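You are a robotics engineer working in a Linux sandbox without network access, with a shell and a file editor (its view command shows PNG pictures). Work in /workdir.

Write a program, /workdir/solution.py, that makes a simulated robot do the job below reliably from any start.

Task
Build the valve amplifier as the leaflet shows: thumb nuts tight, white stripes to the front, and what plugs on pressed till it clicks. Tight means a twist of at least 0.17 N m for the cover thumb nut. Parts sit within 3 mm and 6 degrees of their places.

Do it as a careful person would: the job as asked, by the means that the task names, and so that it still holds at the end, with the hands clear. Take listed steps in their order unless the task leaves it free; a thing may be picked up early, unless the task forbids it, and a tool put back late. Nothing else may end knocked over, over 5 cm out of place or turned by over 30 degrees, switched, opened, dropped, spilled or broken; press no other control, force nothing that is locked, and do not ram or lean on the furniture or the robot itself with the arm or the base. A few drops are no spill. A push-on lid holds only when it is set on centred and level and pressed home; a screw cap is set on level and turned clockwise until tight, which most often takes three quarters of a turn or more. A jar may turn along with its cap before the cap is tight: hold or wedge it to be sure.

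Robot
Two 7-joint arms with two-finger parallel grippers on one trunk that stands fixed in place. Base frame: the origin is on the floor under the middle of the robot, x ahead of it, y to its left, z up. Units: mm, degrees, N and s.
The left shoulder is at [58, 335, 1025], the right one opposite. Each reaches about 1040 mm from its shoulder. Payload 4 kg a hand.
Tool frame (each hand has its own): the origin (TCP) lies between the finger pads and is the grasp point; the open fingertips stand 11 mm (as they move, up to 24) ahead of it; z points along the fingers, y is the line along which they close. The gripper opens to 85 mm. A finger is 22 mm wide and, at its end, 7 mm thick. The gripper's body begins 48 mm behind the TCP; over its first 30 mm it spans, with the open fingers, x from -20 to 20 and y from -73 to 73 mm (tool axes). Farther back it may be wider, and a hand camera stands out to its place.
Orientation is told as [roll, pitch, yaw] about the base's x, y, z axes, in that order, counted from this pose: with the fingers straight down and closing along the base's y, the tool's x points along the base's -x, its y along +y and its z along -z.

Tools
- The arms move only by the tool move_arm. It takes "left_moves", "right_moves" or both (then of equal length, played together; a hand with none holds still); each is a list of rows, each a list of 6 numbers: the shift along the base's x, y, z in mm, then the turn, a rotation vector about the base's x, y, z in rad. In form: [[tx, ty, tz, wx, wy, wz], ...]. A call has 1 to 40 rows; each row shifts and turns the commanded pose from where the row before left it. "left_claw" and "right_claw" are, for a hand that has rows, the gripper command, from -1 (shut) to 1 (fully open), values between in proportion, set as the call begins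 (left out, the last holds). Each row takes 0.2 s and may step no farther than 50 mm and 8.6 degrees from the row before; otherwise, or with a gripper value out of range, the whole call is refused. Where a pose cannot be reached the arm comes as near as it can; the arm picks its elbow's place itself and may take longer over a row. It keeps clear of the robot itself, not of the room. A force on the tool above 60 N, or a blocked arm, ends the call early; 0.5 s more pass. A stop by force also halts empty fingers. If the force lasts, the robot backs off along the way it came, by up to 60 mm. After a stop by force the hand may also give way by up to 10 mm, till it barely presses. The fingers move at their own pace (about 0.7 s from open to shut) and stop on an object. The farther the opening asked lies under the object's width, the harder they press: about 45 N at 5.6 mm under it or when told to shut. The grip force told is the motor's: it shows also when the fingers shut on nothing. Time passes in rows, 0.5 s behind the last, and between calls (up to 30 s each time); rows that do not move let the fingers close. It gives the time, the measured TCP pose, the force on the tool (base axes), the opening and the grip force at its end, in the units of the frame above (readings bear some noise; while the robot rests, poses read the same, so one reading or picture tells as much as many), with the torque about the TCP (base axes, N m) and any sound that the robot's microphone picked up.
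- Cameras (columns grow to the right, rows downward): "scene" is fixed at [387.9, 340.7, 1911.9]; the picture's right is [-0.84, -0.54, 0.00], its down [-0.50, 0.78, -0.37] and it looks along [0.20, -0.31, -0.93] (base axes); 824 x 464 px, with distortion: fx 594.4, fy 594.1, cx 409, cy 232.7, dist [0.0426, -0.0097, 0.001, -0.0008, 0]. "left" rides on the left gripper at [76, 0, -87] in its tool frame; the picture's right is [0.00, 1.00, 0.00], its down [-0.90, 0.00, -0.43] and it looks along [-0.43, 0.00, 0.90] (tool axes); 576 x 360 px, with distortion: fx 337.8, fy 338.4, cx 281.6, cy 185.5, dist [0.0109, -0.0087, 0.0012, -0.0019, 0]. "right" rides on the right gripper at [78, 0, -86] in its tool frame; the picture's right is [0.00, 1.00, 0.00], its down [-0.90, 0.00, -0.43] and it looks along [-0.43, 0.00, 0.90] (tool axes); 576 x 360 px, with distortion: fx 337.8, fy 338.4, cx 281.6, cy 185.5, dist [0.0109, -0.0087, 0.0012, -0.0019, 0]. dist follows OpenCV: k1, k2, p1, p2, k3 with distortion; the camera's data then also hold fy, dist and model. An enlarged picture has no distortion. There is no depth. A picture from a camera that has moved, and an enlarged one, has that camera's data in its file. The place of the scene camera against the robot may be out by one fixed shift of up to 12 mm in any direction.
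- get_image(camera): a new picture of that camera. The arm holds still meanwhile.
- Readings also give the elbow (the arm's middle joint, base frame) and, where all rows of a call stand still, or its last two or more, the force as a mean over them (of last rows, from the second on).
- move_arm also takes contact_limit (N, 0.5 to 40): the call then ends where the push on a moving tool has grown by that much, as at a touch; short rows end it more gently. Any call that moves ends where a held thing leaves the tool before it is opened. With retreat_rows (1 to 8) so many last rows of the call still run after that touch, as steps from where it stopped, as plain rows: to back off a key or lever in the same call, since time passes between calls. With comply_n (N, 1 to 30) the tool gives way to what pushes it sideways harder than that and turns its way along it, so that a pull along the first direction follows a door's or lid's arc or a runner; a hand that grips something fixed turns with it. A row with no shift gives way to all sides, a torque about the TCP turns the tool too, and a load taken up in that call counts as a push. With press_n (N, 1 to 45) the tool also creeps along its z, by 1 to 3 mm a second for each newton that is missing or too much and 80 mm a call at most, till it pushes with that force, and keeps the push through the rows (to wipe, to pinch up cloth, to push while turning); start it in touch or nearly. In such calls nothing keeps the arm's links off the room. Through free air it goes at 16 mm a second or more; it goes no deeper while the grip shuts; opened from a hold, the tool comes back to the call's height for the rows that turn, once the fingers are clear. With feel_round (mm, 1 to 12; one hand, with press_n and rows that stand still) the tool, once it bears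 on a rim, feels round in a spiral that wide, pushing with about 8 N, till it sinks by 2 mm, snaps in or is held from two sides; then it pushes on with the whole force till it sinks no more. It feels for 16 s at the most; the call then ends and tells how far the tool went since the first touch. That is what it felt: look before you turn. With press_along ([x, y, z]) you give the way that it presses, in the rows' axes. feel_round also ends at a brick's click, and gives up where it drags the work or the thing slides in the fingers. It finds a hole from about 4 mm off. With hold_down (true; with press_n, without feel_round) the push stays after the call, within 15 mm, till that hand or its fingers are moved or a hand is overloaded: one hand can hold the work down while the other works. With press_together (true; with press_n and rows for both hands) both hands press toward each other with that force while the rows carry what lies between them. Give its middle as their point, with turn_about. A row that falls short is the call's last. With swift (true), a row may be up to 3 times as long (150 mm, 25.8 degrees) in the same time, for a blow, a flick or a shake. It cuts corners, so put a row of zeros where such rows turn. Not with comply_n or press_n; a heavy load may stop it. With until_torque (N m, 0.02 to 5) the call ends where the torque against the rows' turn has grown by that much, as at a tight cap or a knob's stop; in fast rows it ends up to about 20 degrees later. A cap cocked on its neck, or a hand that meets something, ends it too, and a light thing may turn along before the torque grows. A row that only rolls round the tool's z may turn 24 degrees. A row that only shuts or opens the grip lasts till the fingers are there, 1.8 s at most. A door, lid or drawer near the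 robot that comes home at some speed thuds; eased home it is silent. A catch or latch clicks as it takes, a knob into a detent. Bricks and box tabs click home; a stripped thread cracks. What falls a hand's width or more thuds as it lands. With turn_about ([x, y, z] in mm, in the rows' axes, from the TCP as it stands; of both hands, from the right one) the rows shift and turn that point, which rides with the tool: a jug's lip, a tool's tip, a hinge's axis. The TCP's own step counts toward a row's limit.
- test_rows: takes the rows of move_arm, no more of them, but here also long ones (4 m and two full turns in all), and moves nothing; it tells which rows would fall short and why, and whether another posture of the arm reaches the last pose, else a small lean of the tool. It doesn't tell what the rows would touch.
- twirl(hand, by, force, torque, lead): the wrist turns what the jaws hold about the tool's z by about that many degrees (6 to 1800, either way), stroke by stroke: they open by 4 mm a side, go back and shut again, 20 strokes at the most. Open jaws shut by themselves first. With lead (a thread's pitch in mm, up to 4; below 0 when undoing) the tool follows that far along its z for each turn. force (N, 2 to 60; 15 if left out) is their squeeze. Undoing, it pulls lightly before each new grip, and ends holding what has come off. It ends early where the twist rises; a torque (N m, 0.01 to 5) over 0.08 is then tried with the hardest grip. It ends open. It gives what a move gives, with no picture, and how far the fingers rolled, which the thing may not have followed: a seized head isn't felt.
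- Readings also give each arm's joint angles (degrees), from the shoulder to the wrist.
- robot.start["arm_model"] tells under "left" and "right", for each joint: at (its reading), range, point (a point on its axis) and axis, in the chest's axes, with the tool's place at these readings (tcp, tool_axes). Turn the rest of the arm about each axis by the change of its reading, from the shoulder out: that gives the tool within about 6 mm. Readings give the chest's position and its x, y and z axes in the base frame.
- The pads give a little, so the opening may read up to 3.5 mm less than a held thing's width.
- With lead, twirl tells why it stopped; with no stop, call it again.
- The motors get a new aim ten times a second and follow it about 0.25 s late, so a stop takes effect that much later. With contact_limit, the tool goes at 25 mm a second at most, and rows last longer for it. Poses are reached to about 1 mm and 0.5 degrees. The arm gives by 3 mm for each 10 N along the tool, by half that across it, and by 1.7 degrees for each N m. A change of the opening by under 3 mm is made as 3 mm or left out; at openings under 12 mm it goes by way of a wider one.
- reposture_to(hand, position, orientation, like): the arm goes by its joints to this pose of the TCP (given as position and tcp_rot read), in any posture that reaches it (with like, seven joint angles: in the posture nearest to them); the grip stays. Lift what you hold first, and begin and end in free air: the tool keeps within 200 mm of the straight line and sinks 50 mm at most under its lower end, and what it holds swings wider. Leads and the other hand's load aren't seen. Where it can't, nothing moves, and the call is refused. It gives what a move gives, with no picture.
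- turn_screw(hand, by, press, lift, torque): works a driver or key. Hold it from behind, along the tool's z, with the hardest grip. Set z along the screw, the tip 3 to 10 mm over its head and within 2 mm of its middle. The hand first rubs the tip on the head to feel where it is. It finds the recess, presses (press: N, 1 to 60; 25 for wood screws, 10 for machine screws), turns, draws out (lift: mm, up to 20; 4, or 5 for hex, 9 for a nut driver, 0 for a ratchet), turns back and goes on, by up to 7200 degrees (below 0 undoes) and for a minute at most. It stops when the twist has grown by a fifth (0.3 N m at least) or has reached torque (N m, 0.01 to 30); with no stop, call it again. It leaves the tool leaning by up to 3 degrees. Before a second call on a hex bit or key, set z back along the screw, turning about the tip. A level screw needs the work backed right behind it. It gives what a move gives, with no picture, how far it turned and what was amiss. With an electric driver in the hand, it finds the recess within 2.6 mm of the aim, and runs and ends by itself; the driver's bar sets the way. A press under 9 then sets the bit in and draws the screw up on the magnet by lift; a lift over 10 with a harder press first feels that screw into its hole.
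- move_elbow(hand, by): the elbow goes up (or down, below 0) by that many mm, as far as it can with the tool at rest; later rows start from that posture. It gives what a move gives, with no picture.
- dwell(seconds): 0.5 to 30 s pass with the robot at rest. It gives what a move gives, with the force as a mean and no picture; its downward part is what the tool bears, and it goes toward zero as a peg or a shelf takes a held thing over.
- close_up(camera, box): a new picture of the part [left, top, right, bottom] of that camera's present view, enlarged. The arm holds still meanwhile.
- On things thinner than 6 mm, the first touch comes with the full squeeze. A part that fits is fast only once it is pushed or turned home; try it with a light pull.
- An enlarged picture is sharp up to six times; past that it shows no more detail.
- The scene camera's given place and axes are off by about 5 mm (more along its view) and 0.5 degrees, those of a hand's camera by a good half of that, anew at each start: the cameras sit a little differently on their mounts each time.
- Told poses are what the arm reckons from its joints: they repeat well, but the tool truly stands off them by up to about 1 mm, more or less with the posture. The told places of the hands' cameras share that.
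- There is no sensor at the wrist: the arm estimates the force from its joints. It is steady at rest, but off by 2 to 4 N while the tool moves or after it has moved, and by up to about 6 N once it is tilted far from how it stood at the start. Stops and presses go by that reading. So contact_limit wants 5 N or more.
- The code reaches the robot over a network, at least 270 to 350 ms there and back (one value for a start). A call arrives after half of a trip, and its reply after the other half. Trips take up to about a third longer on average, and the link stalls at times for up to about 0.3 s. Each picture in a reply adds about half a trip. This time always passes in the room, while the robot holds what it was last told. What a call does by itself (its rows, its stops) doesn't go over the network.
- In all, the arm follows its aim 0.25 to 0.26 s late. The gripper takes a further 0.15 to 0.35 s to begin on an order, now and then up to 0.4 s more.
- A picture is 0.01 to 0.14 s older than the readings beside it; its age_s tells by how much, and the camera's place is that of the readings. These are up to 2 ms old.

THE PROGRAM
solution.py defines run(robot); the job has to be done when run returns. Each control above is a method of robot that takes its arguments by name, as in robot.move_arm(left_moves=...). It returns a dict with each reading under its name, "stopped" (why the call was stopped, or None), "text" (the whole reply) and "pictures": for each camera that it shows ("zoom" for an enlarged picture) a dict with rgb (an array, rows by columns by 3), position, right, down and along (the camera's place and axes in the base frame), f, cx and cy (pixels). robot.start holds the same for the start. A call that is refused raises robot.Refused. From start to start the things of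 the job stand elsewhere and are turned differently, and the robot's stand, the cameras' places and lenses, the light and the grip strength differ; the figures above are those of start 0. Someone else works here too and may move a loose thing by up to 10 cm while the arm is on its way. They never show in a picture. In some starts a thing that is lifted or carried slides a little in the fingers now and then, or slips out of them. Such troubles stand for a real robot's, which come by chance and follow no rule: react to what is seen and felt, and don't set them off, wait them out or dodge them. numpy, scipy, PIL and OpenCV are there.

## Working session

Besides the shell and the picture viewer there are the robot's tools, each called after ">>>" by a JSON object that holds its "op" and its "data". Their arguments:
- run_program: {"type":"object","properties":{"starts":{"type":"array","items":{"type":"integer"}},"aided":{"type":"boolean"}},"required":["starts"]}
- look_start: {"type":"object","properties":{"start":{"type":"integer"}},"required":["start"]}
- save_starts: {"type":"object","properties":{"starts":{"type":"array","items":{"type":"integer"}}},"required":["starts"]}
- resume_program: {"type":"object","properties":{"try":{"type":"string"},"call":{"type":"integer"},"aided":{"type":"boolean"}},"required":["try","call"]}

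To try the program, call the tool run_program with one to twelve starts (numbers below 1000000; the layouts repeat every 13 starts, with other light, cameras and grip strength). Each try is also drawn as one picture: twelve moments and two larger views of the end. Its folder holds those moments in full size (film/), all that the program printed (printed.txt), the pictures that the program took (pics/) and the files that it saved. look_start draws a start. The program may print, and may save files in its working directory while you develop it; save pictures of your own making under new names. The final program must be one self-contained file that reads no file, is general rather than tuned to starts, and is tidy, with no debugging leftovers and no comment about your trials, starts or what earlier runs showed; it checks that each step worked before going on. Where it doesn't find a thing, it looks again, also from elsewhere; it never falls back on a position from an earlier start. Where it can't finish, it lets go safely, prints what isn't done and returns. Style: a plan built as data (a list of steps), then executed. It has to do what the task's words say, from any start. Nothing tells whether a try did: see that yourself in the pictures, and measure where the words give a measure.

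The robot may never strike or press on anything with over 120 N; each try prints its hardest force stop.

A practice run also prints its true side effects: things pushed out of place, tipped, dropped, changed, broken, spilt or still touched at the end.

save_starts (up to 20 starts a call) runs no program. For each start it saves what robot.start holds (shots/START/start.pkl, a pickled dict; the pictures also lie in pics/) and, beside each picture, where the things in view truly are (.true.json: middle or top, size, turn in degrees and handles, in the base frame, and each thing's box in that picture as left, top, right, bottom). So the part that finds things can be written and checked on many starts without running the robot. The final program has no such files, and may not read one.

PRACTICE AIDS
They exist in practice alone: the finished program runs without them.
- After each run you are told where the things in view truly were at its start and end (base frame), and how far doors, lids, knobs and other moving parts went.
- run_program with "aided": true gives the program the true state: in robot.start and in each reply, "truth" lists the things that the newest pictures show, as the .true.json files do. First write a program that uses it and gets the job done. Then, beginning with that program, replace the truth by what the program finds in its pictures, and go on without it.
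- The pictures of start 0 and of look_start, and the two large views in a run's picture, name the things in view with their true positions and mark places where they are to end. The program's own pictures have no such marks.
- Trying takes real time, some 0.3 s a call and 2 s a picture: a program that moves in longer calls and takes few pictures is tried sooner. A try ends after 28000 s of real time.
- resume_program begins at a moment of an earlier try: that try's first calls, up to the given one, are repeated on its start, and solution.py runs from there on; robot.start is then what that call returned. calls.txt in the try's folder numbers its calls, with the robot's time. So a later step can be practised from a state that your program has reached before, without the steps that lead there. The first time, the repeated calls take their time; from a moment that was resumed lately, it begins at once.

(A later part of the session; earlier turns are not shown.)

```bash
cd /workdir; cat src/54_look.py src/55_hand.py
```

```text
# ---------------------------------------------------------------------------
# Looking closely at things that are known
# ---------------------------------------------------------------------------

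def around(point, radius):
    return point + radius * np.vstack([np.eye(3), -np.eye(3)])


def in_sight(view, points, bodies):
    """Which of these points the view holds, with none of the bodies in front of them."""
    nearest = trace([*bodies, *view.hands], view.eye, unit(points - view.eye))[0]
    return view.shows(view.project(points)) & (nearest > np.linalg.norm(points - view.eye, axis=1) - 1.5)


def sighting(view, body, others):
    """The share of a body's near side that shows, and how much more its colours are its own than the backdrop's."""
    points, normals, materials, areas = body.shape.skin(max(2.5, body.shape.radius / 9))
    points, normals = apply(body.pose, points), normals @ body.pose[:3, :3].T
    rays = unit(points - view.eye)
    weight = areas * np.maximum(-np.sum(rays * normals, 1), 0)
    shown = weight * in_sight(view, points, [body, *others])
    odds, index = likelihoods(view.sample(view.project(points))), np.arange(len(points))
    gains = np.clip(odds[materials, index] - odds[np.maximum(trace(others, view.eye, rays)[1], 0), index], -DOUBT[materials], 5)
    return shown.sum() / weight.sum(), shown @ gains / max(shown.sum(), 1e-6)


def shows_well(view, body, others, share):
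    steep = unit(view.eye - body.middle)[2] > STEEP_ENOUGH
    return steep and view.holds(body) and sighting(view, body, others)[0] > share


def find_stripe(view, shape, T, others):
    """The pose, turned about its axis till the stripe lies where the view shows it; None if it shows none."""
    low, high = map(np.array, shape.marks[-1][:2])
    on_top = high[2] - low[2] < 1
    line = np.linspace(low, high, 12)[1:-1] * [0, 1, 1]
    yaws = np.arange(0, 360, 1.5)
    poses = np.array([T @ turn(Z, yaw) for yaw in yaws])
    points = carried(poses, line).astype(float)
    to_eye = unit(view.eye - points[:, 0])
    across, facing, along = np.einsum("ki,kij->jk", to_eye, poses[:, :3, :3] * [1, -1, 1])
    square_on = along > 0.4 if on_top else facing > np.maximum(0.2, 0.7 * np.abs(across))
    shown = ((along if on_top else facing) > 0.1)[:, None] & in_sight(view, points.reshape(-1, 3), [Body(shape, T), *others]).reshape(len(yaws), -1)
    lanes = [view.sample(view.project(carried(poses, line + x * X))).min(-1)
             for x in (-high[0] - 1.1, -high[0] / 2, high[0] / 2, high[0] + 1.1)]
    contrast = np.minimum(lanes[1], lanes[2]) - np.maximum(lanes[0], lanes[3])
    scores = np.sum(contrast * shown, 1) / np.maximum(shown.sum(1), 5)
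    log('stripe', round(scores.max()), square_on[scores.argmax()], shown[scores.argmax()].sum(), np.sort(scores[np.abs(wrap(yaws - yaws[scores.argmax()])) > 20])[-1].round())  #DEV
    if scores.max() < 30 or not square_on[scores.argmax()]:
        return None
    offsets = wrap(yaws - yaws[scores.argmax()])
    weights = np.maximum(scores - scores.max() / 2, 0) * (np.abs(offsets) < 12)
    T = poses[scores.argmax()] @ turn(Z, weights @ offsets / weights.sum())
    return fit_edges([view], Body(shape, T), belief(0.3, (0.3, 0.3, 2), T[:3, :3]), others, (0.8, 0.5), 1.0).pose


def read_stripe(view, thing, others):
    """Turns a thing to its stripe if the view shows that. A knob shows by it which of its ends is the top."""
    flipped = thing.pose @ turn(X, 180, thing.shape.middle)
    for T in [thing.pose] + [flipped] * (not thing.kind.plug):
        T = find_stripe(view, thing.kind.shape, T, others)
        if T is not None:
            thing.pose, thing.shape = T, thing.kind.shape
            return True
    return False


def review(scene, views, target=None):
    """Refits the loose things that these views show well, and seeks those that are lacking. Gives those seen."""
    confirmed, doubted = [], {}
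    for thing in [thing for thing in scene.things if not thing.mounted]:
        others, sought = scene.bodies(thing), thing is target
        showing = [view for view in views if shows_well(view, thing, others, 0.35 if sought else 0.7)]
        if showing:
            fit = scene.fit(thing, showing, 7.5 if sought else 3)
            in_place, likeness = (max(sighting(view, Body(thing.shape, T), others)[1] for view in showing) for T in (thing.pose, fit.pose))
            log('review', sought, thing.kind.name, round(lean(fit.pose)), thing.middle, apply(fit.pose, thing.shape.middle) - thing.middle, round(fit.support, 2), fit.count, round(likeness, 1), round(in_place, 1))  #DEV
            close = distance(fit.pose, thing.pose) < 3
            needed = 0.45 if sought and close and likeness > 1 else 0.62 if likeness > 0.5 else 0.8 if close else np.inf
            if fit.support > needed and fit.count > 8 + 10 * (not close):
                thing.pose = fit.pose
                confirmed.append(thing)
            elif thing.kind.seats and (sought or in_place < -0.5 and fit.support < 0.55):
                doubted[thing] = in_place
    scene.things = [thing for thing in scene.things if thing not in doubted]
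    found = []
    if any(scene.lacking(kind) for kind in KINDS.values() if kind.seats):
        known = len(scene.things)
        scene.search([Evidence(view) for view in views])
        found = scene.things[known:]
        log('searched', [(t.kind.name, t.middle.round(), round(lean(t.pose))) for t in found])  #DEV
    for thing, likeness in doubted.items():
        again = next((new for new in found if new.kind is thing.kind and new in scene.things and thing.lies_like(new)), None)
        if again:
            thing.pose = shift(again.middle - thing.middle) @ thing.pose
            scene.things[scene.things.index(again)] = thing
            confirmed.append(thing)
        elif likeness > 1 and thing is not target and scene.lacking(thing.kind) > 0 and not scene.clashes(thing):
            scene.things.append(thing)
    return confirmed + found


def squared(kind, grasp):
    """The grasp once the fingers have closed, which centres the thing and lays its sides flat on the pads."""
    T = inverse(grasp)
    jaws = T[1, :3]
    flat = np.eye(3)[np.abs(jaws).argmax()] * np.sign(jaws[np.abs(jaws).argmax()]) if kind.shape is COVER else jaws * [1, 1, 0]
    pivot = apply(T, kind.shape.middle)
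    T = twist(np.r_[0, -pivot[1], 0, swing(T[:3, :3] @ unit(flat), Y)], pivot) @ T
    return inverse(T)


def fit_held(view, thing, others):
    """The fit of a thing between the fingers. It may have slid along the pads, or turned between them."""
    tool = view.hands[0].pose
    axes = np.c_[np.cross(tool[:3, 1], thing.pose[:3, 2]), tool[:3, 1], thing.pose[:3, 2]]
    still = fit_edges([view], thing, belief(0.7, (0.7, 1.2, 1.5), axes), others, (1.5, 1, 0.6), 1.5)
    pads = apply(tool, 12 * Z)
    motions = [slide @ turn(tool[:3, 1], angle, pads) for slide in lattice((9, 0, 13.5), 1.5, axes) for angle in range(-16, 17, 4)]
    T = slide_to_edges([view], thing, motions, others)
    slid = fit_edges([view], Body(thing.shape, T), belief((2, 0.7, 2), (0.7, 4, 3), axes), others, (2, 1, 0.6), 1.5)
    log('held', *[x for f in (still, slid) for x in (round(f.support, 2), f.count, motion(thing.pose, f.pose, thing.middle).reshape(2, 3) @ axes * [[1], [57.3]])])  #DEV
    return slid if slid.count > 1.1 * still.count + 3 and slid.support > still.support + 0.06 else still


def follow_chassis(view, scene, extra=()):
    """Refits the chassis close to where it is thought to be. Tells whether the view leaves no doubt that it is there."""
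    others = [body for body in scene.bodies() if body is not scene.chassis] + list(extra)
    level = raised(scene.chassis.pose, scene.ground.max() + PLATE_HEIGHT - scene.chassis.pose[2, 3])
    fit = fit_edges([view], Body(CHASSIS, level), belief((3, 3, 0.8), (0.01, 0.01, 0.7)), others, (4, 2, 1, 0.6), 3.0)
    log('chassis', round(fit.support, 2), fit.count, motion(scene.chassis.pose, fit.pose, scene.chassis.middle) * [1, 1, 1, 57, 57, 57])  #DEV
    if fit.support > 0.45 and fit.count > 30:
        scene.move_chassis(fit.pose)
    return fit.support > 0.35


# ---------------------------------------------------------------------------
# One hand: its readings, its moves and its camera
# ---------------------------------------------------------------------------

class Trouble(Exception):
    """A step did not go as it should; it may be tried again."""


class Link:
    """The robot, with its newest readings, and whether something was heard to click home and not come off since."""

    def __init__(self, robot):
        self.robot, self.readings, self.clicked = robot, dict(robot.start), False

    def call(self, name, **arguments):
        try:
            reply = getattr(self.robot, name)(**arguments)
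        except self.robot.Refused as refusal:
            raise Trouble(f"{name} was refused: {refusal}") from refusal
        self.readings.update(reply)
        heard = " ".join(line for line in reply["text"].splitlines() if line.startswith("heard"))
        for sound in re.findall("snap|click|pop", heard):
            self.clicked = sound != "pop"
        note(self, name, arguments, reply)  #DEV
        return reply


class Hand:
    SIGHT = unit([0, -0.19, 1])  # in the camera's frame: the middle of what it sees above the fingers

    def __init__(self, link, name):
        self.link, self.name = link, name
        start = link.robot.start
        self.side = 1 if name == "left" else -1
        self.arm = Kinematics(start["arm_model"][name], pose(np.transpose(start["chest axes"]), start["chest position"]))
        self.lens = View(link.call("get_image", camera=name)["pictures"][name])
        self.told_mount = self.mount = inverse(self.pose) @ self.lens.told  # the camera in the tool frame
        self.balance = np.ones(3, np.float32)
        self.aim, self.parked = self.pose, False
        self.mishaps = []  # the poses at which it has run into trouble in this step
        self.retreat = np.array([380, 380 * self.side, 1300])

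    def reading(self, what):
        return np.array(self.link.readings[f"{self.name}_{what}"], float)

    @property
    def pose(self):
        R = Rotation.from_euler("xyz", self.reading("tcp_rot"), degrees=True).as_matrix()
        return pose(R @ FINGERS_DOWN, self.reading("position"))

    @property
    def width(self):
        return float(self.reading("width"))

    @property
    def joints(self):
        return self.reading("joint angles")

    def follow(self, path, width=None, **options):
        """Moves through these poses, one a row; the fingers set out for the width as it begins."""
        if width is not None:
            options[f"{self.name}_claw"] = float(np.clip(width / 42.5 - 1, -1, 1))
        for first in range(0, len(path), 40):
            poses = [self.aim, *path[first:first + 40]]
            rows = [np.r_[B[:3, 3] - A[:3, 3], rotvec(B[:3, :3] @ A[:3, :3].T)].tolist()
                    for A, B in zip(poses, poses[1:])]
            reply = self.link.call("move_arm", **{f"{self.name}_moves": rows}, **options)
            moved(self, poses, reply, options)  #DEV
            self.aim = self.pose if reply["stopped"] or "press_n" in options else poses[-1]
            if reply["stopped"]:
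                break
        return reply

    def move(self, *goals, step=45.0, **options):
        """Moves in straight lines through the goals."""
        path = [T for A, B in zip((self.aim, *goals), goals) for T in blend(A, B, step=step)]
        return self.follow(path, **options)

    def grip(self, width):
        return self.follow([self.aim], width=width)

    def push(self, force, **options):
        """Presses down with this force, which stays on."""
        return self.follow([self.aim] * 3, press_n=force, press_along=[0, 0, -1], **options)

    def ease_off(self):
        """Takes off most of the push that the hand has on something below it."""
        if self.reading("force")[2] > 11:
            self.push(6)

    def rise(self, height):
        """Goes straight up into free air. A push that was still on leaves it short at first."""
        goal = raised(self.aim, height)
        stopped = self.move(goal, step=20)["stopped"]
        if not stopped and self.off(goal, 3):
            self.aim = self.pose
            self.move(goal, step=20)
        return not stopped

    def off(self, goal, slack):
        return distance(self.pose, goal) > slack or angle_between(self.pose, goal) > 0.6 * slack

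    def route(self, goal, terrain, load):
        """The rows to the goal, rolling whichever way the wrist can, with their ease and the last posture."""
        routes = []
        for long_way in (False, True):
            path = terrain.arch(self.aim, goal, load, long_way)
            joints, ease = self.arm.follow(self.joints, path)
            routes.append((path, ease, joints))
            if ease > 5:
                break
        return max(routes, key=lambda route: route[1])

    def dread(self, poses):
        """A cost for each of these poses that is like one at which something has gone wrong."""
        return sum(6 * ((np.linalg.norm(poses[:, :2, 3] - T[:2, 3], axis=1) < 30)
                        & (np.einsum("kij,ij->k", poses[:, :3, :3], T[:3, :3]) > 2.75)) for T in self.mishaps)

    def strain(self, *goals):
        """A cost for the way to a goal and on to a second: for long rolls, changes of posture and joint stops."""
        cost, joints, here = 0.0, self.joints, self.aim
        for goal, posture_cost in zip(goals, (4, 25)):
            over = shift(70 * Z) @ goal
            for long_way in (False, True):
                reached, ease = self.arm.follow(joints, [*blend(here, over, long_way, 70, 15), goal, over])
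                if ease > 5:
                    cost += 1.5 * long_way + max(15 - ease, 0) / 3
                    break
            else:
                postures, ease = self.arm.postures([over])
                cost, reached = cost + posture_cost, postures.reshape(-1, 7)[ease.argmax()]
            joints, here = reached, over
        return cost

    def travel(self, goal, terrain, load, width=None):
        """Goes through free air, by way of a change of posture if the goal asks for one."""
        for slack in (3.5, 7):
            path, ease, _ = self.route(goal, terrain, load)
            if ease < 1:
                self.change_posture(goal, terrain, load)
                path = terrain.arch(self.aim, goal, load)
            stopped = self.follow(path, width)["stopped"]
            if stopped:
                raise Trouble(f"the {self.name} hand did not get through: {stopped}")
            if not self.off(goal, slack):
                return
            self.aim = self.pose
        raise Trouble(f"the {self.name} hand fell short")

    def change_posture(self, goal, terrain, load):
        """Draws back, and takes the posture from which the goal is easiest to reach."""
        postures, ease = self.arm.postures([goal])
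        if ease.max() < 1:
            raise Trouble(f"a pose is out of the {self.name} hand's reach")
        before, after = (pose(T[:3, :3], self.retreat + 230 * T[:3, 2]) for T in (self.aim, goal))
        if self.aim[0, 3] > 520 or self.aim[2, 3] < 1000:
            self.follow(terrain.arch(self.aim, before, load))
        like, _ = self.arm.follow(postures.reshape(-1, 7)[ease.argmax()], terrain.arch(goal, after, load))
        rotation = Rotation.from_matrix(after[:3, :3] @ FINGERS_DOWN).as_euler("xyz", degrees=True)
        self.link.call("reposture_to", hand=self.name, position=after[:3, 3].tolist(), orientation=rotation.tolist(),
                       like=np.clip(like, *self.arm.limits.T).tolist())
        self.aim = self.pose

    def facing(self, T, target, span):
        """The tool's pose, turned like T, from which the camera sees the target at this distance."""
        return shift(target - apply(T @ self.mount, span * self.SIGHT)) @ T

    def vantages(self, target, span, towards):
        """The poses from which the camera sees the target from this direction."""
        down = pose(FINGERS_DOWN)
        T = twist(np.r_[0, 0, 0, swing((down @ self.mount)[:3, :3] @ self.SIGHT, -towards)], np.zeros(3)) @ down
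        return np.array([self.facing(turn(towards, roll) @ T, target, span) for roll in range(0, 360, 30)])

    def sees(self, point, span):
        """Whether a point is in the camera's view, above the fingers and within this distance."""
        x, y, z = apply(inverse(self.pose @ self.mount), point)
        return 0 < z < span and abs(x) < 0.7 * z and -0.45 * z < y < 0.35 * z

    def close_up(self, box):
        view = View(self.link.call("close_up", camera=self.name, box=box)["pictures"]["zoom"])
        view.rgb, view.tool, view.width = view.rgb * self.balance, self.pose, self.width
        self.locate(view)
        keep(self, view)  #DEV
        return view

    def locate(self, view):
        """Places a view and the hand in it. The camera's told pose is steadier than the tool's."""
        tool = view.told @ inverse(self.told_mount)
        view.pose = tool @ self.mount
        view.hands = [Body(gripper(round(np.clip(view.width + 2, 0, 85))), tool)]

    def picture(self, points):
        """An enlarged picture that holds these points. Later moves start from where it shows the hand to be."""
        self.lens.pose = self.pose @ self.mount
        pixels, size = self.lens.project(points), self.lens.size
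        half = size / 2 * np.clip((np.ptp(pixels, axis=0) / size).max(), 1 / 6, 1)
        middle = np.clip((pixels.min(0) + pixels.max(0)) / 2, half, size - half)
        view = self.close_up(np.round(np.r_[middle - half, middle + half]).astype(int).tolist())
        self.aim = view.hands[0].pose
        return view

    def panorama(self):
        """Two pictures that hold all that the camera sees above the fingers."""
        width, height = self.lens.size.tolist()
        return [self.close_up([int(left * width), 0, int((left + 0.69) * width), int(0.69 * height)]) for left in (0, 0.31)]

    def calibrate(self, views):
        """Finds the camera's true place against the fingers, which must be half open, and its colour balance."""
        mounts = np.array([self.told_mount] + [inverse(view.tool) @ view.told for view in views])
        self.told_mount = pose(Rotation.from_matrix(mounts[:, :3, :3]).mean().as_matrix(), mounts[:, :3, 3].mean(0))
        self.balance = colour_balance(views)
        pads = pad_edges(self.width)
        view = self.picture(apply(self.pose, [(11, y, z) for y in (-44, 44) for z in (-22, 32)]))
        view.pose, view.hands = self.told_mount, []
        T = slide_to_edges([view], Body(pads, np.eye(4)), lattice((8, 8, 11), 1.5, self.told_mount[:3, :3]))
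        fit = fit_edges([view], Body(pads, T), belief(4, 0.001), reaches=(1.5, 1, 0.5, 0.5), spacing=1)
        log('fingers', self.name, round(fit.support, 2), fit.pose[:3, 3], self.balance)  #DEV
        self.mount = inverse(fit.pose) @ self.told_mount if fit.support > 0.5 else self.told_mount
        for view in views:
            view.rgb = view.rgb * self.balance
            self.locate(view)
```

```bash
cd /workdir; cat src/57_plan.py src/60_work.py
```

```text
# ---------------------------------------------------------------------------
# Planning: with which hand and grasp, and by way of which resting places
# ---------------------------------------------------------------------------

AZIMUTHS = np.array([turn(Z, yaw) for yaw in range(0, 360, 15)])
TILTS = (0, 10, 20, 30, 38, 45, 52, 60, 75, 90, 105, 120, 135, 150, 165, 180)
MARGINS = {1.5: 12.0, 3: 5.0, 5: 1.5, 9: 0.0}  # free room around the hand, and what it costs to have no more
MOVE_COST = 10.0
HALF_OPEN = 40


@dataclass(eq=False)
class Holds:
    """Ways to hold a thing: the tool's pose in its frame, its width between the fingers, and a cost."""
    poses: np.ndarray
    widths: np.ndarray
    costs: np.ndarray


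def fingers_at(height, depth, tilt, width):
    """The tool's pose with the middle of its fingertips at this height, and this far past a thing's axis."""
    return tool_pose((depth * np.sign(tilt), 0, height), 0, tilt) @ shift(0, 0, -fingertip(width))


@functools.lru_cache(maxsize=None)
def holds_of(kind):
    """The holds across a part's axis that have a good line of contact and keep the rest of the hand off it."""
    shape, found = kind.shape.plain, []
    axis = np.outer(np.arange(shape.low[2], shape.high[2], 0.5) + 0.25, Z)
    radii = 5000 - shape.trace(5000 * Y, unit(axis - 5000 * Y))[0]
    length, lowest = shape.high[2], 2.5 + (0 if kind.plug else shape.low[2])
    for tilt in sorted({sign * tilt for tilt in TILTS for sign in (1, -1)} - {-180}):
        sine, cosine = np.abs([np.sin(np.radians(tilt)), np.cos(np.radians(tilt))])
        deepest = min(12 * sine, kind.radius - 1.7 - 11 * cosine)  # a lying thing has the ground behind it
        depths = [deepest, deepest - 2.2, deepest - 4.4] if sine > 0.45 else [6 * sine]
        for depth, height in itertools.product(depths, np.arange(lowest, length, 6.0 if length > 30 else 2.0)):
            spots = apply(inverse(fingers_at(height, depth, tilt, 0) @ shift(0, 0, fingertip(0))), axis)
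            inset = np.minimum(11 - np.abs(spots[:, 0]), 19 - np.abs(spots[:, 2] + 19))
            covered = radii * (inset > 0.5)
            width, touching = round(2 * covered.max()), covered > covered.max() - 0.7
            contact, T = 0.5 * touching.sum(), fingers_at(height, depth, tilt, width)
            bare_pins = kind.plug and width < 1.6 * kind.radius
            if width > 5 and not bare_pins and contact >= min(0.28 * length, 12) and inset[touching].max() > 2.2:
                if shape.gap(apply(T, gripper_points(width + 3))).min() > -0.2:
                    shallow = max(5 - inset[touching].max(), 0)
                    found.append((T, width, 5 * (1 - min(contact / min(length, 22), 1)) + shallow + 4 * (width < 10)))
    return Holds(*map(np.array, zip(*found)))


def opening_for(width, margin):
    return int(width + 2 * min(margin + 1, 8))


@functools.lru_cache(maxsize=None)
def closing_points(width, opening):
    """Points on the hand as it closes from an opening to a width."""
    closed = gripper_points(width)
    return np.vstack([gripper_points(opening), closed[closed[:, 2] > fingertip(width) - 4]])


def margins(tools, widths, terrain):
    """The free room around the hand at each of these poses; 0 where there is too little."""
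    free = np.zeros(len(tools))
    for width in np.unique(widths):
        left = np.flatnonzero(widths == width)
        for margin in MARGINS:
            points = closing_points(int(width), opening_for(width, margin))
            for some in (points[::9], points):
                left = left[~terrain.depth(carried(tools[left], some), margin).any(1)]
            free[left] = margin
    return free


@dataclass(eq=False)
class Place:
    """Where a thing is or may go: its pose, and what takes it there (the chassis, a ring, or just the ground)."""
    pose: np.ndarray
    holder: Body = None
    entry: float = 0.0
    gate: float = 5.0
    home: float = 0.0

    def __post_init__(self):
        self.holder_was = self.holder and self.holder.pose

    def now(self, T):
        """A pose that was planned here, taken along to where the holder has since been seen."""
        return self.holder.pose @ inverse(self.holder_was) @ T if self.holder else T


class Access:
    """What it costs to hold a thing at a place, by hand, hold and azimuth."""

    def __init__(self, hands, kind, holds, place, terrain, steepest=61):
        self.place, self.frame = place, place.pose
        if 45 < lean(place.pose) < 135 and kind.shape is not COVER:  # a round thing on its side: begin with level jaws
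            self.frame = place.pose @ turn(Z, heading(place.pose[2, :2]))
        self.tools = shift(place.home * Z) @ self.frame @ AZIMUTHS @ holds.poses[:, None]
        tilt = np.degrees(np.arccos(np.clip(-self.tools[..., 2, 2], -1, 1)))
        slope = np.degrees(np.arcsin(np.minimum(np.abs(self.tools[..., 2, 1]), 1)))
        across = np.abs(self.tools[..., :3, 1] @ place.pose[:3, :2]).max(-1)
        hold, azimuth = np.nonzero((tilt < steepest) & (slope < 25) & ((across > 0.999) | (kind.shape is not COVER)))
        self.margins = np.zeros(tilt.shape)
        self.margins[hold, azimuth] = margins(self.tools[hold, azimuth], holds.widths[hold], terrain)
        free = self.margins > 0
        camera = np.degrees(np.arccos(np.clip(self.tools[..., 2, :3] @ unit(hands[0].mount[:3, 3]), -1, 1)))
        cost = np.interp(self.margins, list(MARGINS), list(MARGINS.values())) + holds.costs[:, None] / 2
        cost += (tilt / 25) ** 2 + (slope / 12) ** 2 + (np.maximum(camera - 62, 0) / 12) ** 2
        self.costs = np.full((len(hands), *tilt.shape), np.inf)
        for costs, hand in zip(self.costs, hands) if free.any() else ():
            ease = hand.arm.postures(shift(50 * Z) @ self.tools[free])[1].max((0, 2))
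            costs[free] = np.where(ease > 8, cost[free] + np.maximum(28 - ease, 0) / 4 + hand.dread(self.tools[free]), np.inf)
        self.least = self.costs.min(2)

    def step_cost(self, other):
        return (self.least + other.least).min() + MOVE_COST


@dataclass(eq=False)
class Move:
    """One pick and place."""
    cost: float
    thing: Thing
    hand: Hand
    grasp: np.ndarray  # the tool's pose in the thing's frame
    width: int
    margin: float  # free room at the pick
    place: Place
    goal: np.ndarray  # the thing's pose there


NO_MOVE = Move(np.inf, *[None] * 7)


class Planner:
    def __init__(self, scene, hands):
        self.scene, self.hands = scene, hands

    def roomy_spots(self, radius, terrain):
        """The points of the mat that have the most room around them."""
        scene, spots = self.scene, []
        bare = (terrain.things == 0) & (scene.off_mat < 25)
        room = np.minimum(CELL * ndimage.distance_transform_edt(bare), 75) * (scene.off_mat < -radius)
        merit = (room > radius + 6) * (room - 0.04 * np.linalg.norm(MAP_PLACES - [550, 0], axis=2) + 100)
        while merit.max() > 0 and len(spots) < 6:
            spots.append(np.r_[MAP_PLACES.reshape(-1, 2)[merit.argmax()], scene.ground.max()])
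            merit[np.linalg.norm(MAP_PLACES - spots[-1][:2], axis=2) < 110] = 0
        return spots

    def resting_places(self, thing, terrain):
        """The places where a thing can stand (a plug only in an empty ring), and those where it can lie."""
        scene, kind = self.scene, thing.kind
        holders = [other for other in scene.things if other.shape is (RING if kind.plug else FUSE_STAND)]
        others = [other for other in scene.things if other is not thing and other.kind.seats and other.upright]
        upright = [Place(holder.pose @ kind.standing(), holder, -kind.shape.low[2]) for holder in holders
                   if kind.shape.low[2] < 0 and all(distance(holder.pose, other.pose) > 30 for other in others)]
        spots = self.roomy_spots(kind.shape.radius, terrain)
        upright += [Place(shift(spot)) for spot in spots if kind.shape.low[2] == 0]
        return upright, [Place(shift(spot) @ kind.lying(yaw)) for spot in spots[:3] for yaw in range(0, 360, 90)]

    def best_move(self, thing, holds, source, target, period):
        """The cheapest move between two accesses, with the arm's whole way tried out. It may cost no end."""
        turns = 15 * np.subtract.outer(*[np.arange(len(AZIMUTHS))] * 2)
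        costs = source.costs[..., None] + target.costs[:, :, None] + np.where(turns % period, np.inf, 0)
        for hand, cost in zip(self.hands, costs):
            to_pick = np.einsum("haij,ij->ha", source.tools[..., :3, :3], hand.aim[:3, :3])[..., None]
            to_place = np.einsum("haij,hbij->hab", source.tools[..., :3, :3], target.tools[..., :3, :3])
            cost += sum(np.arccos(np.clip((trace_ - 1) / 2, -1, 1)) for trace_ in (to_pick, to_place)) / 2 + hand.parked
        best = NO_MOVE
        for _ in range(10):
            number, hold, pick, put = np.unravel_index(costs.argmin(), costs.shape)
            cost, hand = costs[number, hold, pick, put], self.hands[number]
            if cost >= best.cost:
                break
            near = [np.arange(i - 1, i + 2) % len(AZIMUTHS) for i in (pick, put)]
            costs[number][np.ix_(np.arange(len(holds.poses)), *near)] += 4
            costs[number, hold, pick, put] = np.inf
            tools = source.tools[hold, pick], target.tools[hold, put]
            cost += hand.strain(*tools)
            if cost < best.cost:
                grasp = inverse(thing.pose) @ tools[0]
                goal = shift(-target.place.home * Z) @ tools[1] @ inverse(grasp)
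                best = Move(cost, thing, hand, grasp, int(holds.widths[hold]), source.margins[hold, pick], target.place, goal)
        return best

    def clearing_move(self, thing):
        """A move that takes a neighbour out of the way of a thing that can hardly be gripped."""
        def difficulty(absent, moved=()):
            terrain = self.scene.terrain(thing, *absent, extra=moved)
            return Access(self.hands, thing.kind, holds_of(thing.kind), Place(thing.pose), terrain).least.min()

        near = sorted((other for other in self.scene.things if other.kind.seats and not other.mounted and other is not thing),
                      key=lambda other: np.linalg.norm(other.middle - thing.middle))[:5]
        enough = min(difficulty(near) + 6, difficulty([]) - 3)
        for other in reversed(list(near)):
            if difficulty([one for one in near if one is not other]) < enough:
                near.remove(other)
        if difficulty(near) >= enough:
            return NO_MOVE
        moves = (self.next_move(other, None, lambda T: difficulty(near, [Body(other.shape, T)]) < enough + 2) for other in near)
        return min(moves, key=lambda move: move.cost, default=NO_MOVE)

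    def next_move(self, thing, seat, allowed=lambda T: True):
        """The first move of the cheapest way by which a thing gets to a seat, or (with no seat) just aside."""
        kind, holds, terrain = thing.kind, holds_of(thing.kind), self.scene.terrain(thing)

        def access(place, steepest=61):
            return Access(self.hands, kind, holds, place, terrain, steepest)

        def onward(start, ways):
            return min((start.step_cost(rest) + cost for rest, cost in ways.items()), default=np.inf)

        source, best = access(Place(thing.pose)), NO_MOVE
        if source.least.min() == np.inf:
            return best
        ends = {access(seat, 41 if kind.striped else 61): 0} if seat else {}
        if seat and (thing.upright or not kind.striped):
            best = self.best_move(thing, holds, source, *ends, kind.period if thing.read else 15)
        if best.cost < 22:
            return best
        upright, lying = ([place for place in places if allowed(place.pose)] for places in self.resting_places(thing, terrain))
        ways = {rest: onward(rest, ends) if seat else 0 for rest in map(access, upright)}
        if min(onward(source, ways) - 20, best.cost) > 28:
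            after = ways if kind.striped else ways | ends
            ways = ways | {rest: onward(rest, after) if seat else 25 for rest in map(access, lying)}
        if thing.upright:
            ways = {rest: cost for rest, cost in ways.items() if distance(rest.place.pose, thing.pose) > 30}
        for rest in sorted(ways, key=lambda rest: source.step_cost(rest) + ways[rest])[:3]:
            if source.step_cost(rest) + ways[rest] < best.cost + MOVE_COST:
                move = self.best_move(thing, holds, source, rest, 15)
                best = min(best, replace(move, cost=move.cost + ways[rest]), key=lambda move: move.cost)
        return best

    def way_down(self, hand, thing, grasp, width):
        """The resting place on which the hand can best set down what it holds, and the thing's pose there."""
        terrain = self.scene.terrain(thing)
        holds = Holds(grasp[None], np.array([width]), np.zeros(1))
        options = [(access.costs[0, 0, k] + 10 * (lean(place.pose) > 45) + angle_between(hand.aim, tool) / 30, place, tool)
                   for places in self.resting_places(thing, terrain) for place in places
                   for access in [Access([hand], thing.kind, holds, place, terrain)] for k, tool in enumerate(access.tools[0])]
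        cost, place, tool = min(options, key=lambda option: option[0], default=(np.inf, None, None))
        return (place, tool @ inverse(grasp)) if cost < np.inf else None

    def strokes(self, nut, seat):
        """How to turn a nut in long strokes: the hand, its pose on the nut at no yaw, the first yaw, and the sweep."""
        terrain, options = self.scene.terrain(nut), []
        for hand, tilt in itertools.product(self.hands, (0, -8, -15, -22, -30, -38)):
            hold = fingers_at(4 + 11 * abs(np.sin(np.radians(tilt))), -3 * np.sin(np.radians(tilt)), tilt, 24)
            middle = heading(hand.arm.shoulder - seat[:3, 3])
            tools = np.array([shift(seat[:3, 3]) @ turn(Z, middle + yaw) @ hold for yaw in range(-150, 151, 10)])
            free = ~terrain.depth(carried(tools, closing_points(24, HALF_OPEN)), 3).any(1)
            postures, ease = hand.arm.postures([raised(tools[15], 40)])
            ease = ease.ravel() - np.abs(postures.reshape(-1, 7)[:, 6]) / 10
            ends = []
            for way in (range(15, -1, -1), range(15, 31)):
                joints, reached = postures.reshape(-1, 7)[ease.argmax()], 15
                for index in way:
                    joints, least = hand.arm.follow(joints, [tools[index]])
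                    if least < 16 or not free[index]:
                        break
                    reached = index
                ends.append(10 * (reached - 15))
            options.append((ends[1] - ends[0] + tilt, hand, hold, middle + ends[1], ends[1] - ends[0]))
        best = max(options, key=lambda option: option[0])
        if best[4] < 30:
            raise Trouble("a thumb nut is out of reach")
        return best[1:]


# ---------------------------------------------------------------------------
# The workplace: getting about in it, and keeping track of what is in it
# ---------------------------------------------------------------------------

# From where a hand surveys its half of the table: the point that it looks at (x, and y to its own side),
# the camera's distance, and the tool's yaw and tilt.
SURVEY_STANCES = [(665, 230, 500, 0, 17), (688, 230, 580, 180, -21)]
FURTHER_STANCES = [(680, 20, 450, 180, -30), (690, 500, 480, 180, -21), (830, 260, 480, 180, -35), (540, 300, 450, 180, -5)]
UNKNOWN_TABLE = Terrain(np.full(MAP_SIZE, TABLE_HEIGHT + 150, np.float32))


@dataclass(eq=False)
class Load:
    """A thing in a hand."""
    hand: Hand
    thing: Thing
    grasp: np.ndarray
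    width: int
    troubles: int = 0

    @property
    def points(self):
        return np.vstack([gripper_points(self.width), apply(inverse(self.grasp), self.thing.kind.shape.hull(6))])

    @property
    def gripped(self):
        return self.width - 5.5 < self.hand.width < self.width + 3.5


class Workplace:
    """The two hands and what they know of the table."""

    def __init__(self, robot):
        self.link = Link(robot)
        self.hands = [Hand(self.link, name) for name in ("left", "right")]
        self.scene = self.planner = self.load = None
        self.troubled = False

    def terrain(self, *but):
        return self.scene.terrain(*but) if self.scene else UNKNOWN_TABLE

    def go(self, hand, T, width=None):
        """Takes a hand through free air. An empty one opens to the width on its way."""
        hand.parked = False
        if self.load and self.load.hand is hand:
            hand.travel(T, self.terrain(), self.load.points)
        else:
            openings = sorted(int(np.clip(opening, 0, 85)) for opening in (hand.width, width or hand.width))
            hand.travel(T, self.terrain(), closing_points(*openings), width)

    def park(self, hand):
        if not hand.parked:
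            self.go(hand, tool_pose((400, 500 * hand.side, 1080), 180, -10))
            hand.parked = True

    def use(self, hand):
        for other in self.hands:
            if other is not hand:
                self.park(other)

    def views_from(self, hand, stance):
        x, y, span, yaw, tilt = stance
        target = np.array([x, y * hand.side, TABLE_HEIGHT + MAT_THICKNESS])
        self.go(hand, hand.facing(tool_pose((0, 0, 0), yaw, tilt), target, span), HALF_OPEN)
        return hand.panorama()

    def look_from(self, target, towards, span):
        """Takes the hand that gets there most easily to where it sees a point from one side. Gives that hand."""
        terrain, options = self.terrain(), []
        for hand in self.hands:
            poses = hand.vantages(target, span, towards)
            poses = poses[(terrain.headroom(poses, gripper_points(60)) == 0) & (poses[:, 2, 2] < -0.4)]
            for T, ease in zip(poses, hand.arm.postures(poses)[1].max((0, 2))) if len(poses) else ():
                options += [(angle_between(hand.aim, T) / 60 + 3 * hand.parked + 20 / ease, hand, T)] if ease > 10 else []
        if not options:
            return None
        _, hand, T = min(sorted(options, key=lambda option: option[0])[:5], key=lambda o: o[0] + o[1].strain(o[2]))
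        self.use(hand)
        self.go(hand, T, 60)
        return hand

    def seek_chassis(self, groups):
        """The chassis, as each hand's group of views shows it. They grow by further views till they do."""
        further = list(itertools.product(FURTHER_STANCES, zip(self.hands, groups)))
        while not (chassis := find_chassis([Evidence(view) for views in groups for view in views], TABLE_HEIGHT)):
            if not further:
                raise Trouble("the chassis was not found")
            stance, (hand, views) = further.pop(0)
            self.use(hand)
            views += self.views_from(hand, stance)
        return chassis

    def survey(self):
        """Calibrates the cameras, and finds the chassis, the mat and all that lies around."""
        groups = [[view for stance in SURVEY_STANCES for view in self.views_from(hand, stance)] for hand in self.hands]
        for hand, views in zip(self.hands, groups):
            hand.calibrate(views)
        chassis = self.seek_chassis(groups)
        for hand, views, error in zip(self.hands, groups, camera_turns(groups, chassis)):
            hand.mount = hand.mount @ twist(np.r_[0, 0, 0, error], inverse(hand.mount)[:3, 3])
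            for view in views:
                hand.locate(view)
        views = groups[0] + groups[1]
        chassis.pose = fit_edges(views, chassis, belief(6, (0.02, 0.02, 3)), reaches=(3, 2, 1.5), spacing=5).pose
        evidence = [Evidence(view) for view in views]
        self.scene = Scene(evidence, chassis)
        self.scene.search(evidence)
        self.planner = Planner(self.scene, self.hands)
        log('survey', chassis.pose[:3, 3], heading(chassis.pose[:3, 0]), [(k.name, self.scene.lacking(k)) for k in KINDS.values() if self.scene.lacking(k)])  #DEV
        return True

    def confirm_chassis(self, view, *extra):
        """Refits the chassis in a view. If it isn't there, finds it anew, which ends what the hand was doing."""
        if not follow_chassis(view, self.scene, extra):
            busy_first = sorted(self.hands, key=lambda hand: hand.parked)
            views = {hand: self.views_from(hand, SURVEY_STANCES[1]) for hand in busy_first}
            self.scene.move_chassis(self.seek_chassis([views[hand] for hand in self.hands]).pose)
            raise Trouble("the chassis was not where it had been")

    def loose(self, kind):
        return [thing for thing in self.scene.things if thing.kind is kind and not thing.mounted]

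    def hunt(self, kind, near=None):
        """Looks from one side after another till all things of a kind are known again."""
        views = []
        for towards in [direction(180, 8), direction(90, 28), direction(270, 28)] if near is not None else ():
            if hand := self.look_from(near, towards, 330):
                views.append(hand.picture(around(near, 130)))
                review(self.scene, views)
                if not self.scene.lacking(kind):
                    return
        hands = sorted(self.hands, key=lambda hand: hand.parked)
        for stance, hand in itertools.product(SURVEY_STANCES[::-1] + FURTHER_STANCES, hands):
            self.use(hand)
            views = views[-6:] + self.views_from(hand, stance)
            review(self.scene, views)
            if not self.scene.lacking(kind):
                return

    def study(self, thing):
        """Looks at a thing from one side after another till it is seen, with its stripe, or proves to be elsewhere."""
        for bearing in (180, 110, 250, 0, 145, 215) if thing.kind.plug else (0, 120, 240):
            towards = direction(bearing, 35) if thing.kind.plug else direction(bearing + 180, 20)
            if not thing.upright:
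                towards = unit(1.2 * Z + thing.pose[:3, 2] * (-1 if bearing == 120 else 1))
            if hand := self.look_from(thing.middle, towards, 300):
                view = hand.picture(around(thing.middle, 60))
                if not shows_well(view, thing, self.scene.bodies(thing), 0.4):
                    continue
                if thing not in review(self.scene, [view], thing):
                    return self.miss(thing)
                if not thing.kind.striped or read_stripe(view, thing, self.scene.bodies(thing)):
                    return self.read_others(hand) if thing.kind.plug else None
        raise Trouble(f"a {thing.kind.name} could not be seen well enough")

    def read_others(self, hand):
        """Reads the stripes of the other standing plugs that the hand's camera sees from where it is."""
        for thing in self.scene.things:
            if thing.kind.plug and thing.upright and not thing.read and hand.sees(thing.pose[:3, 3], 400):
                view = hand.picture(around(thing.middle, 55))
                fit = self.scene.fit(thing, [view], 3)
                log('other', thing.kind.name, thing.middle, fit.pose[:3, 3] - thing.pose[:3, 3], round(fit.support, 2), fit.count)  #DEV
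                if fit.support > 0.6 and fit.count > 50:
                    thing.pose = fit.pose
                    read_stripe(view, thing, self.scene.bodies(thing))

    def miss(self, thing):
        """Gives up a thing that is not where it was, and looks for it around there."""
        if thing in self.scene.things:
            self.scene.things.remove(thing)
        if self.scene.lacking(thing.kind):
            self.hunt(thing.kind, thing.middle)
```

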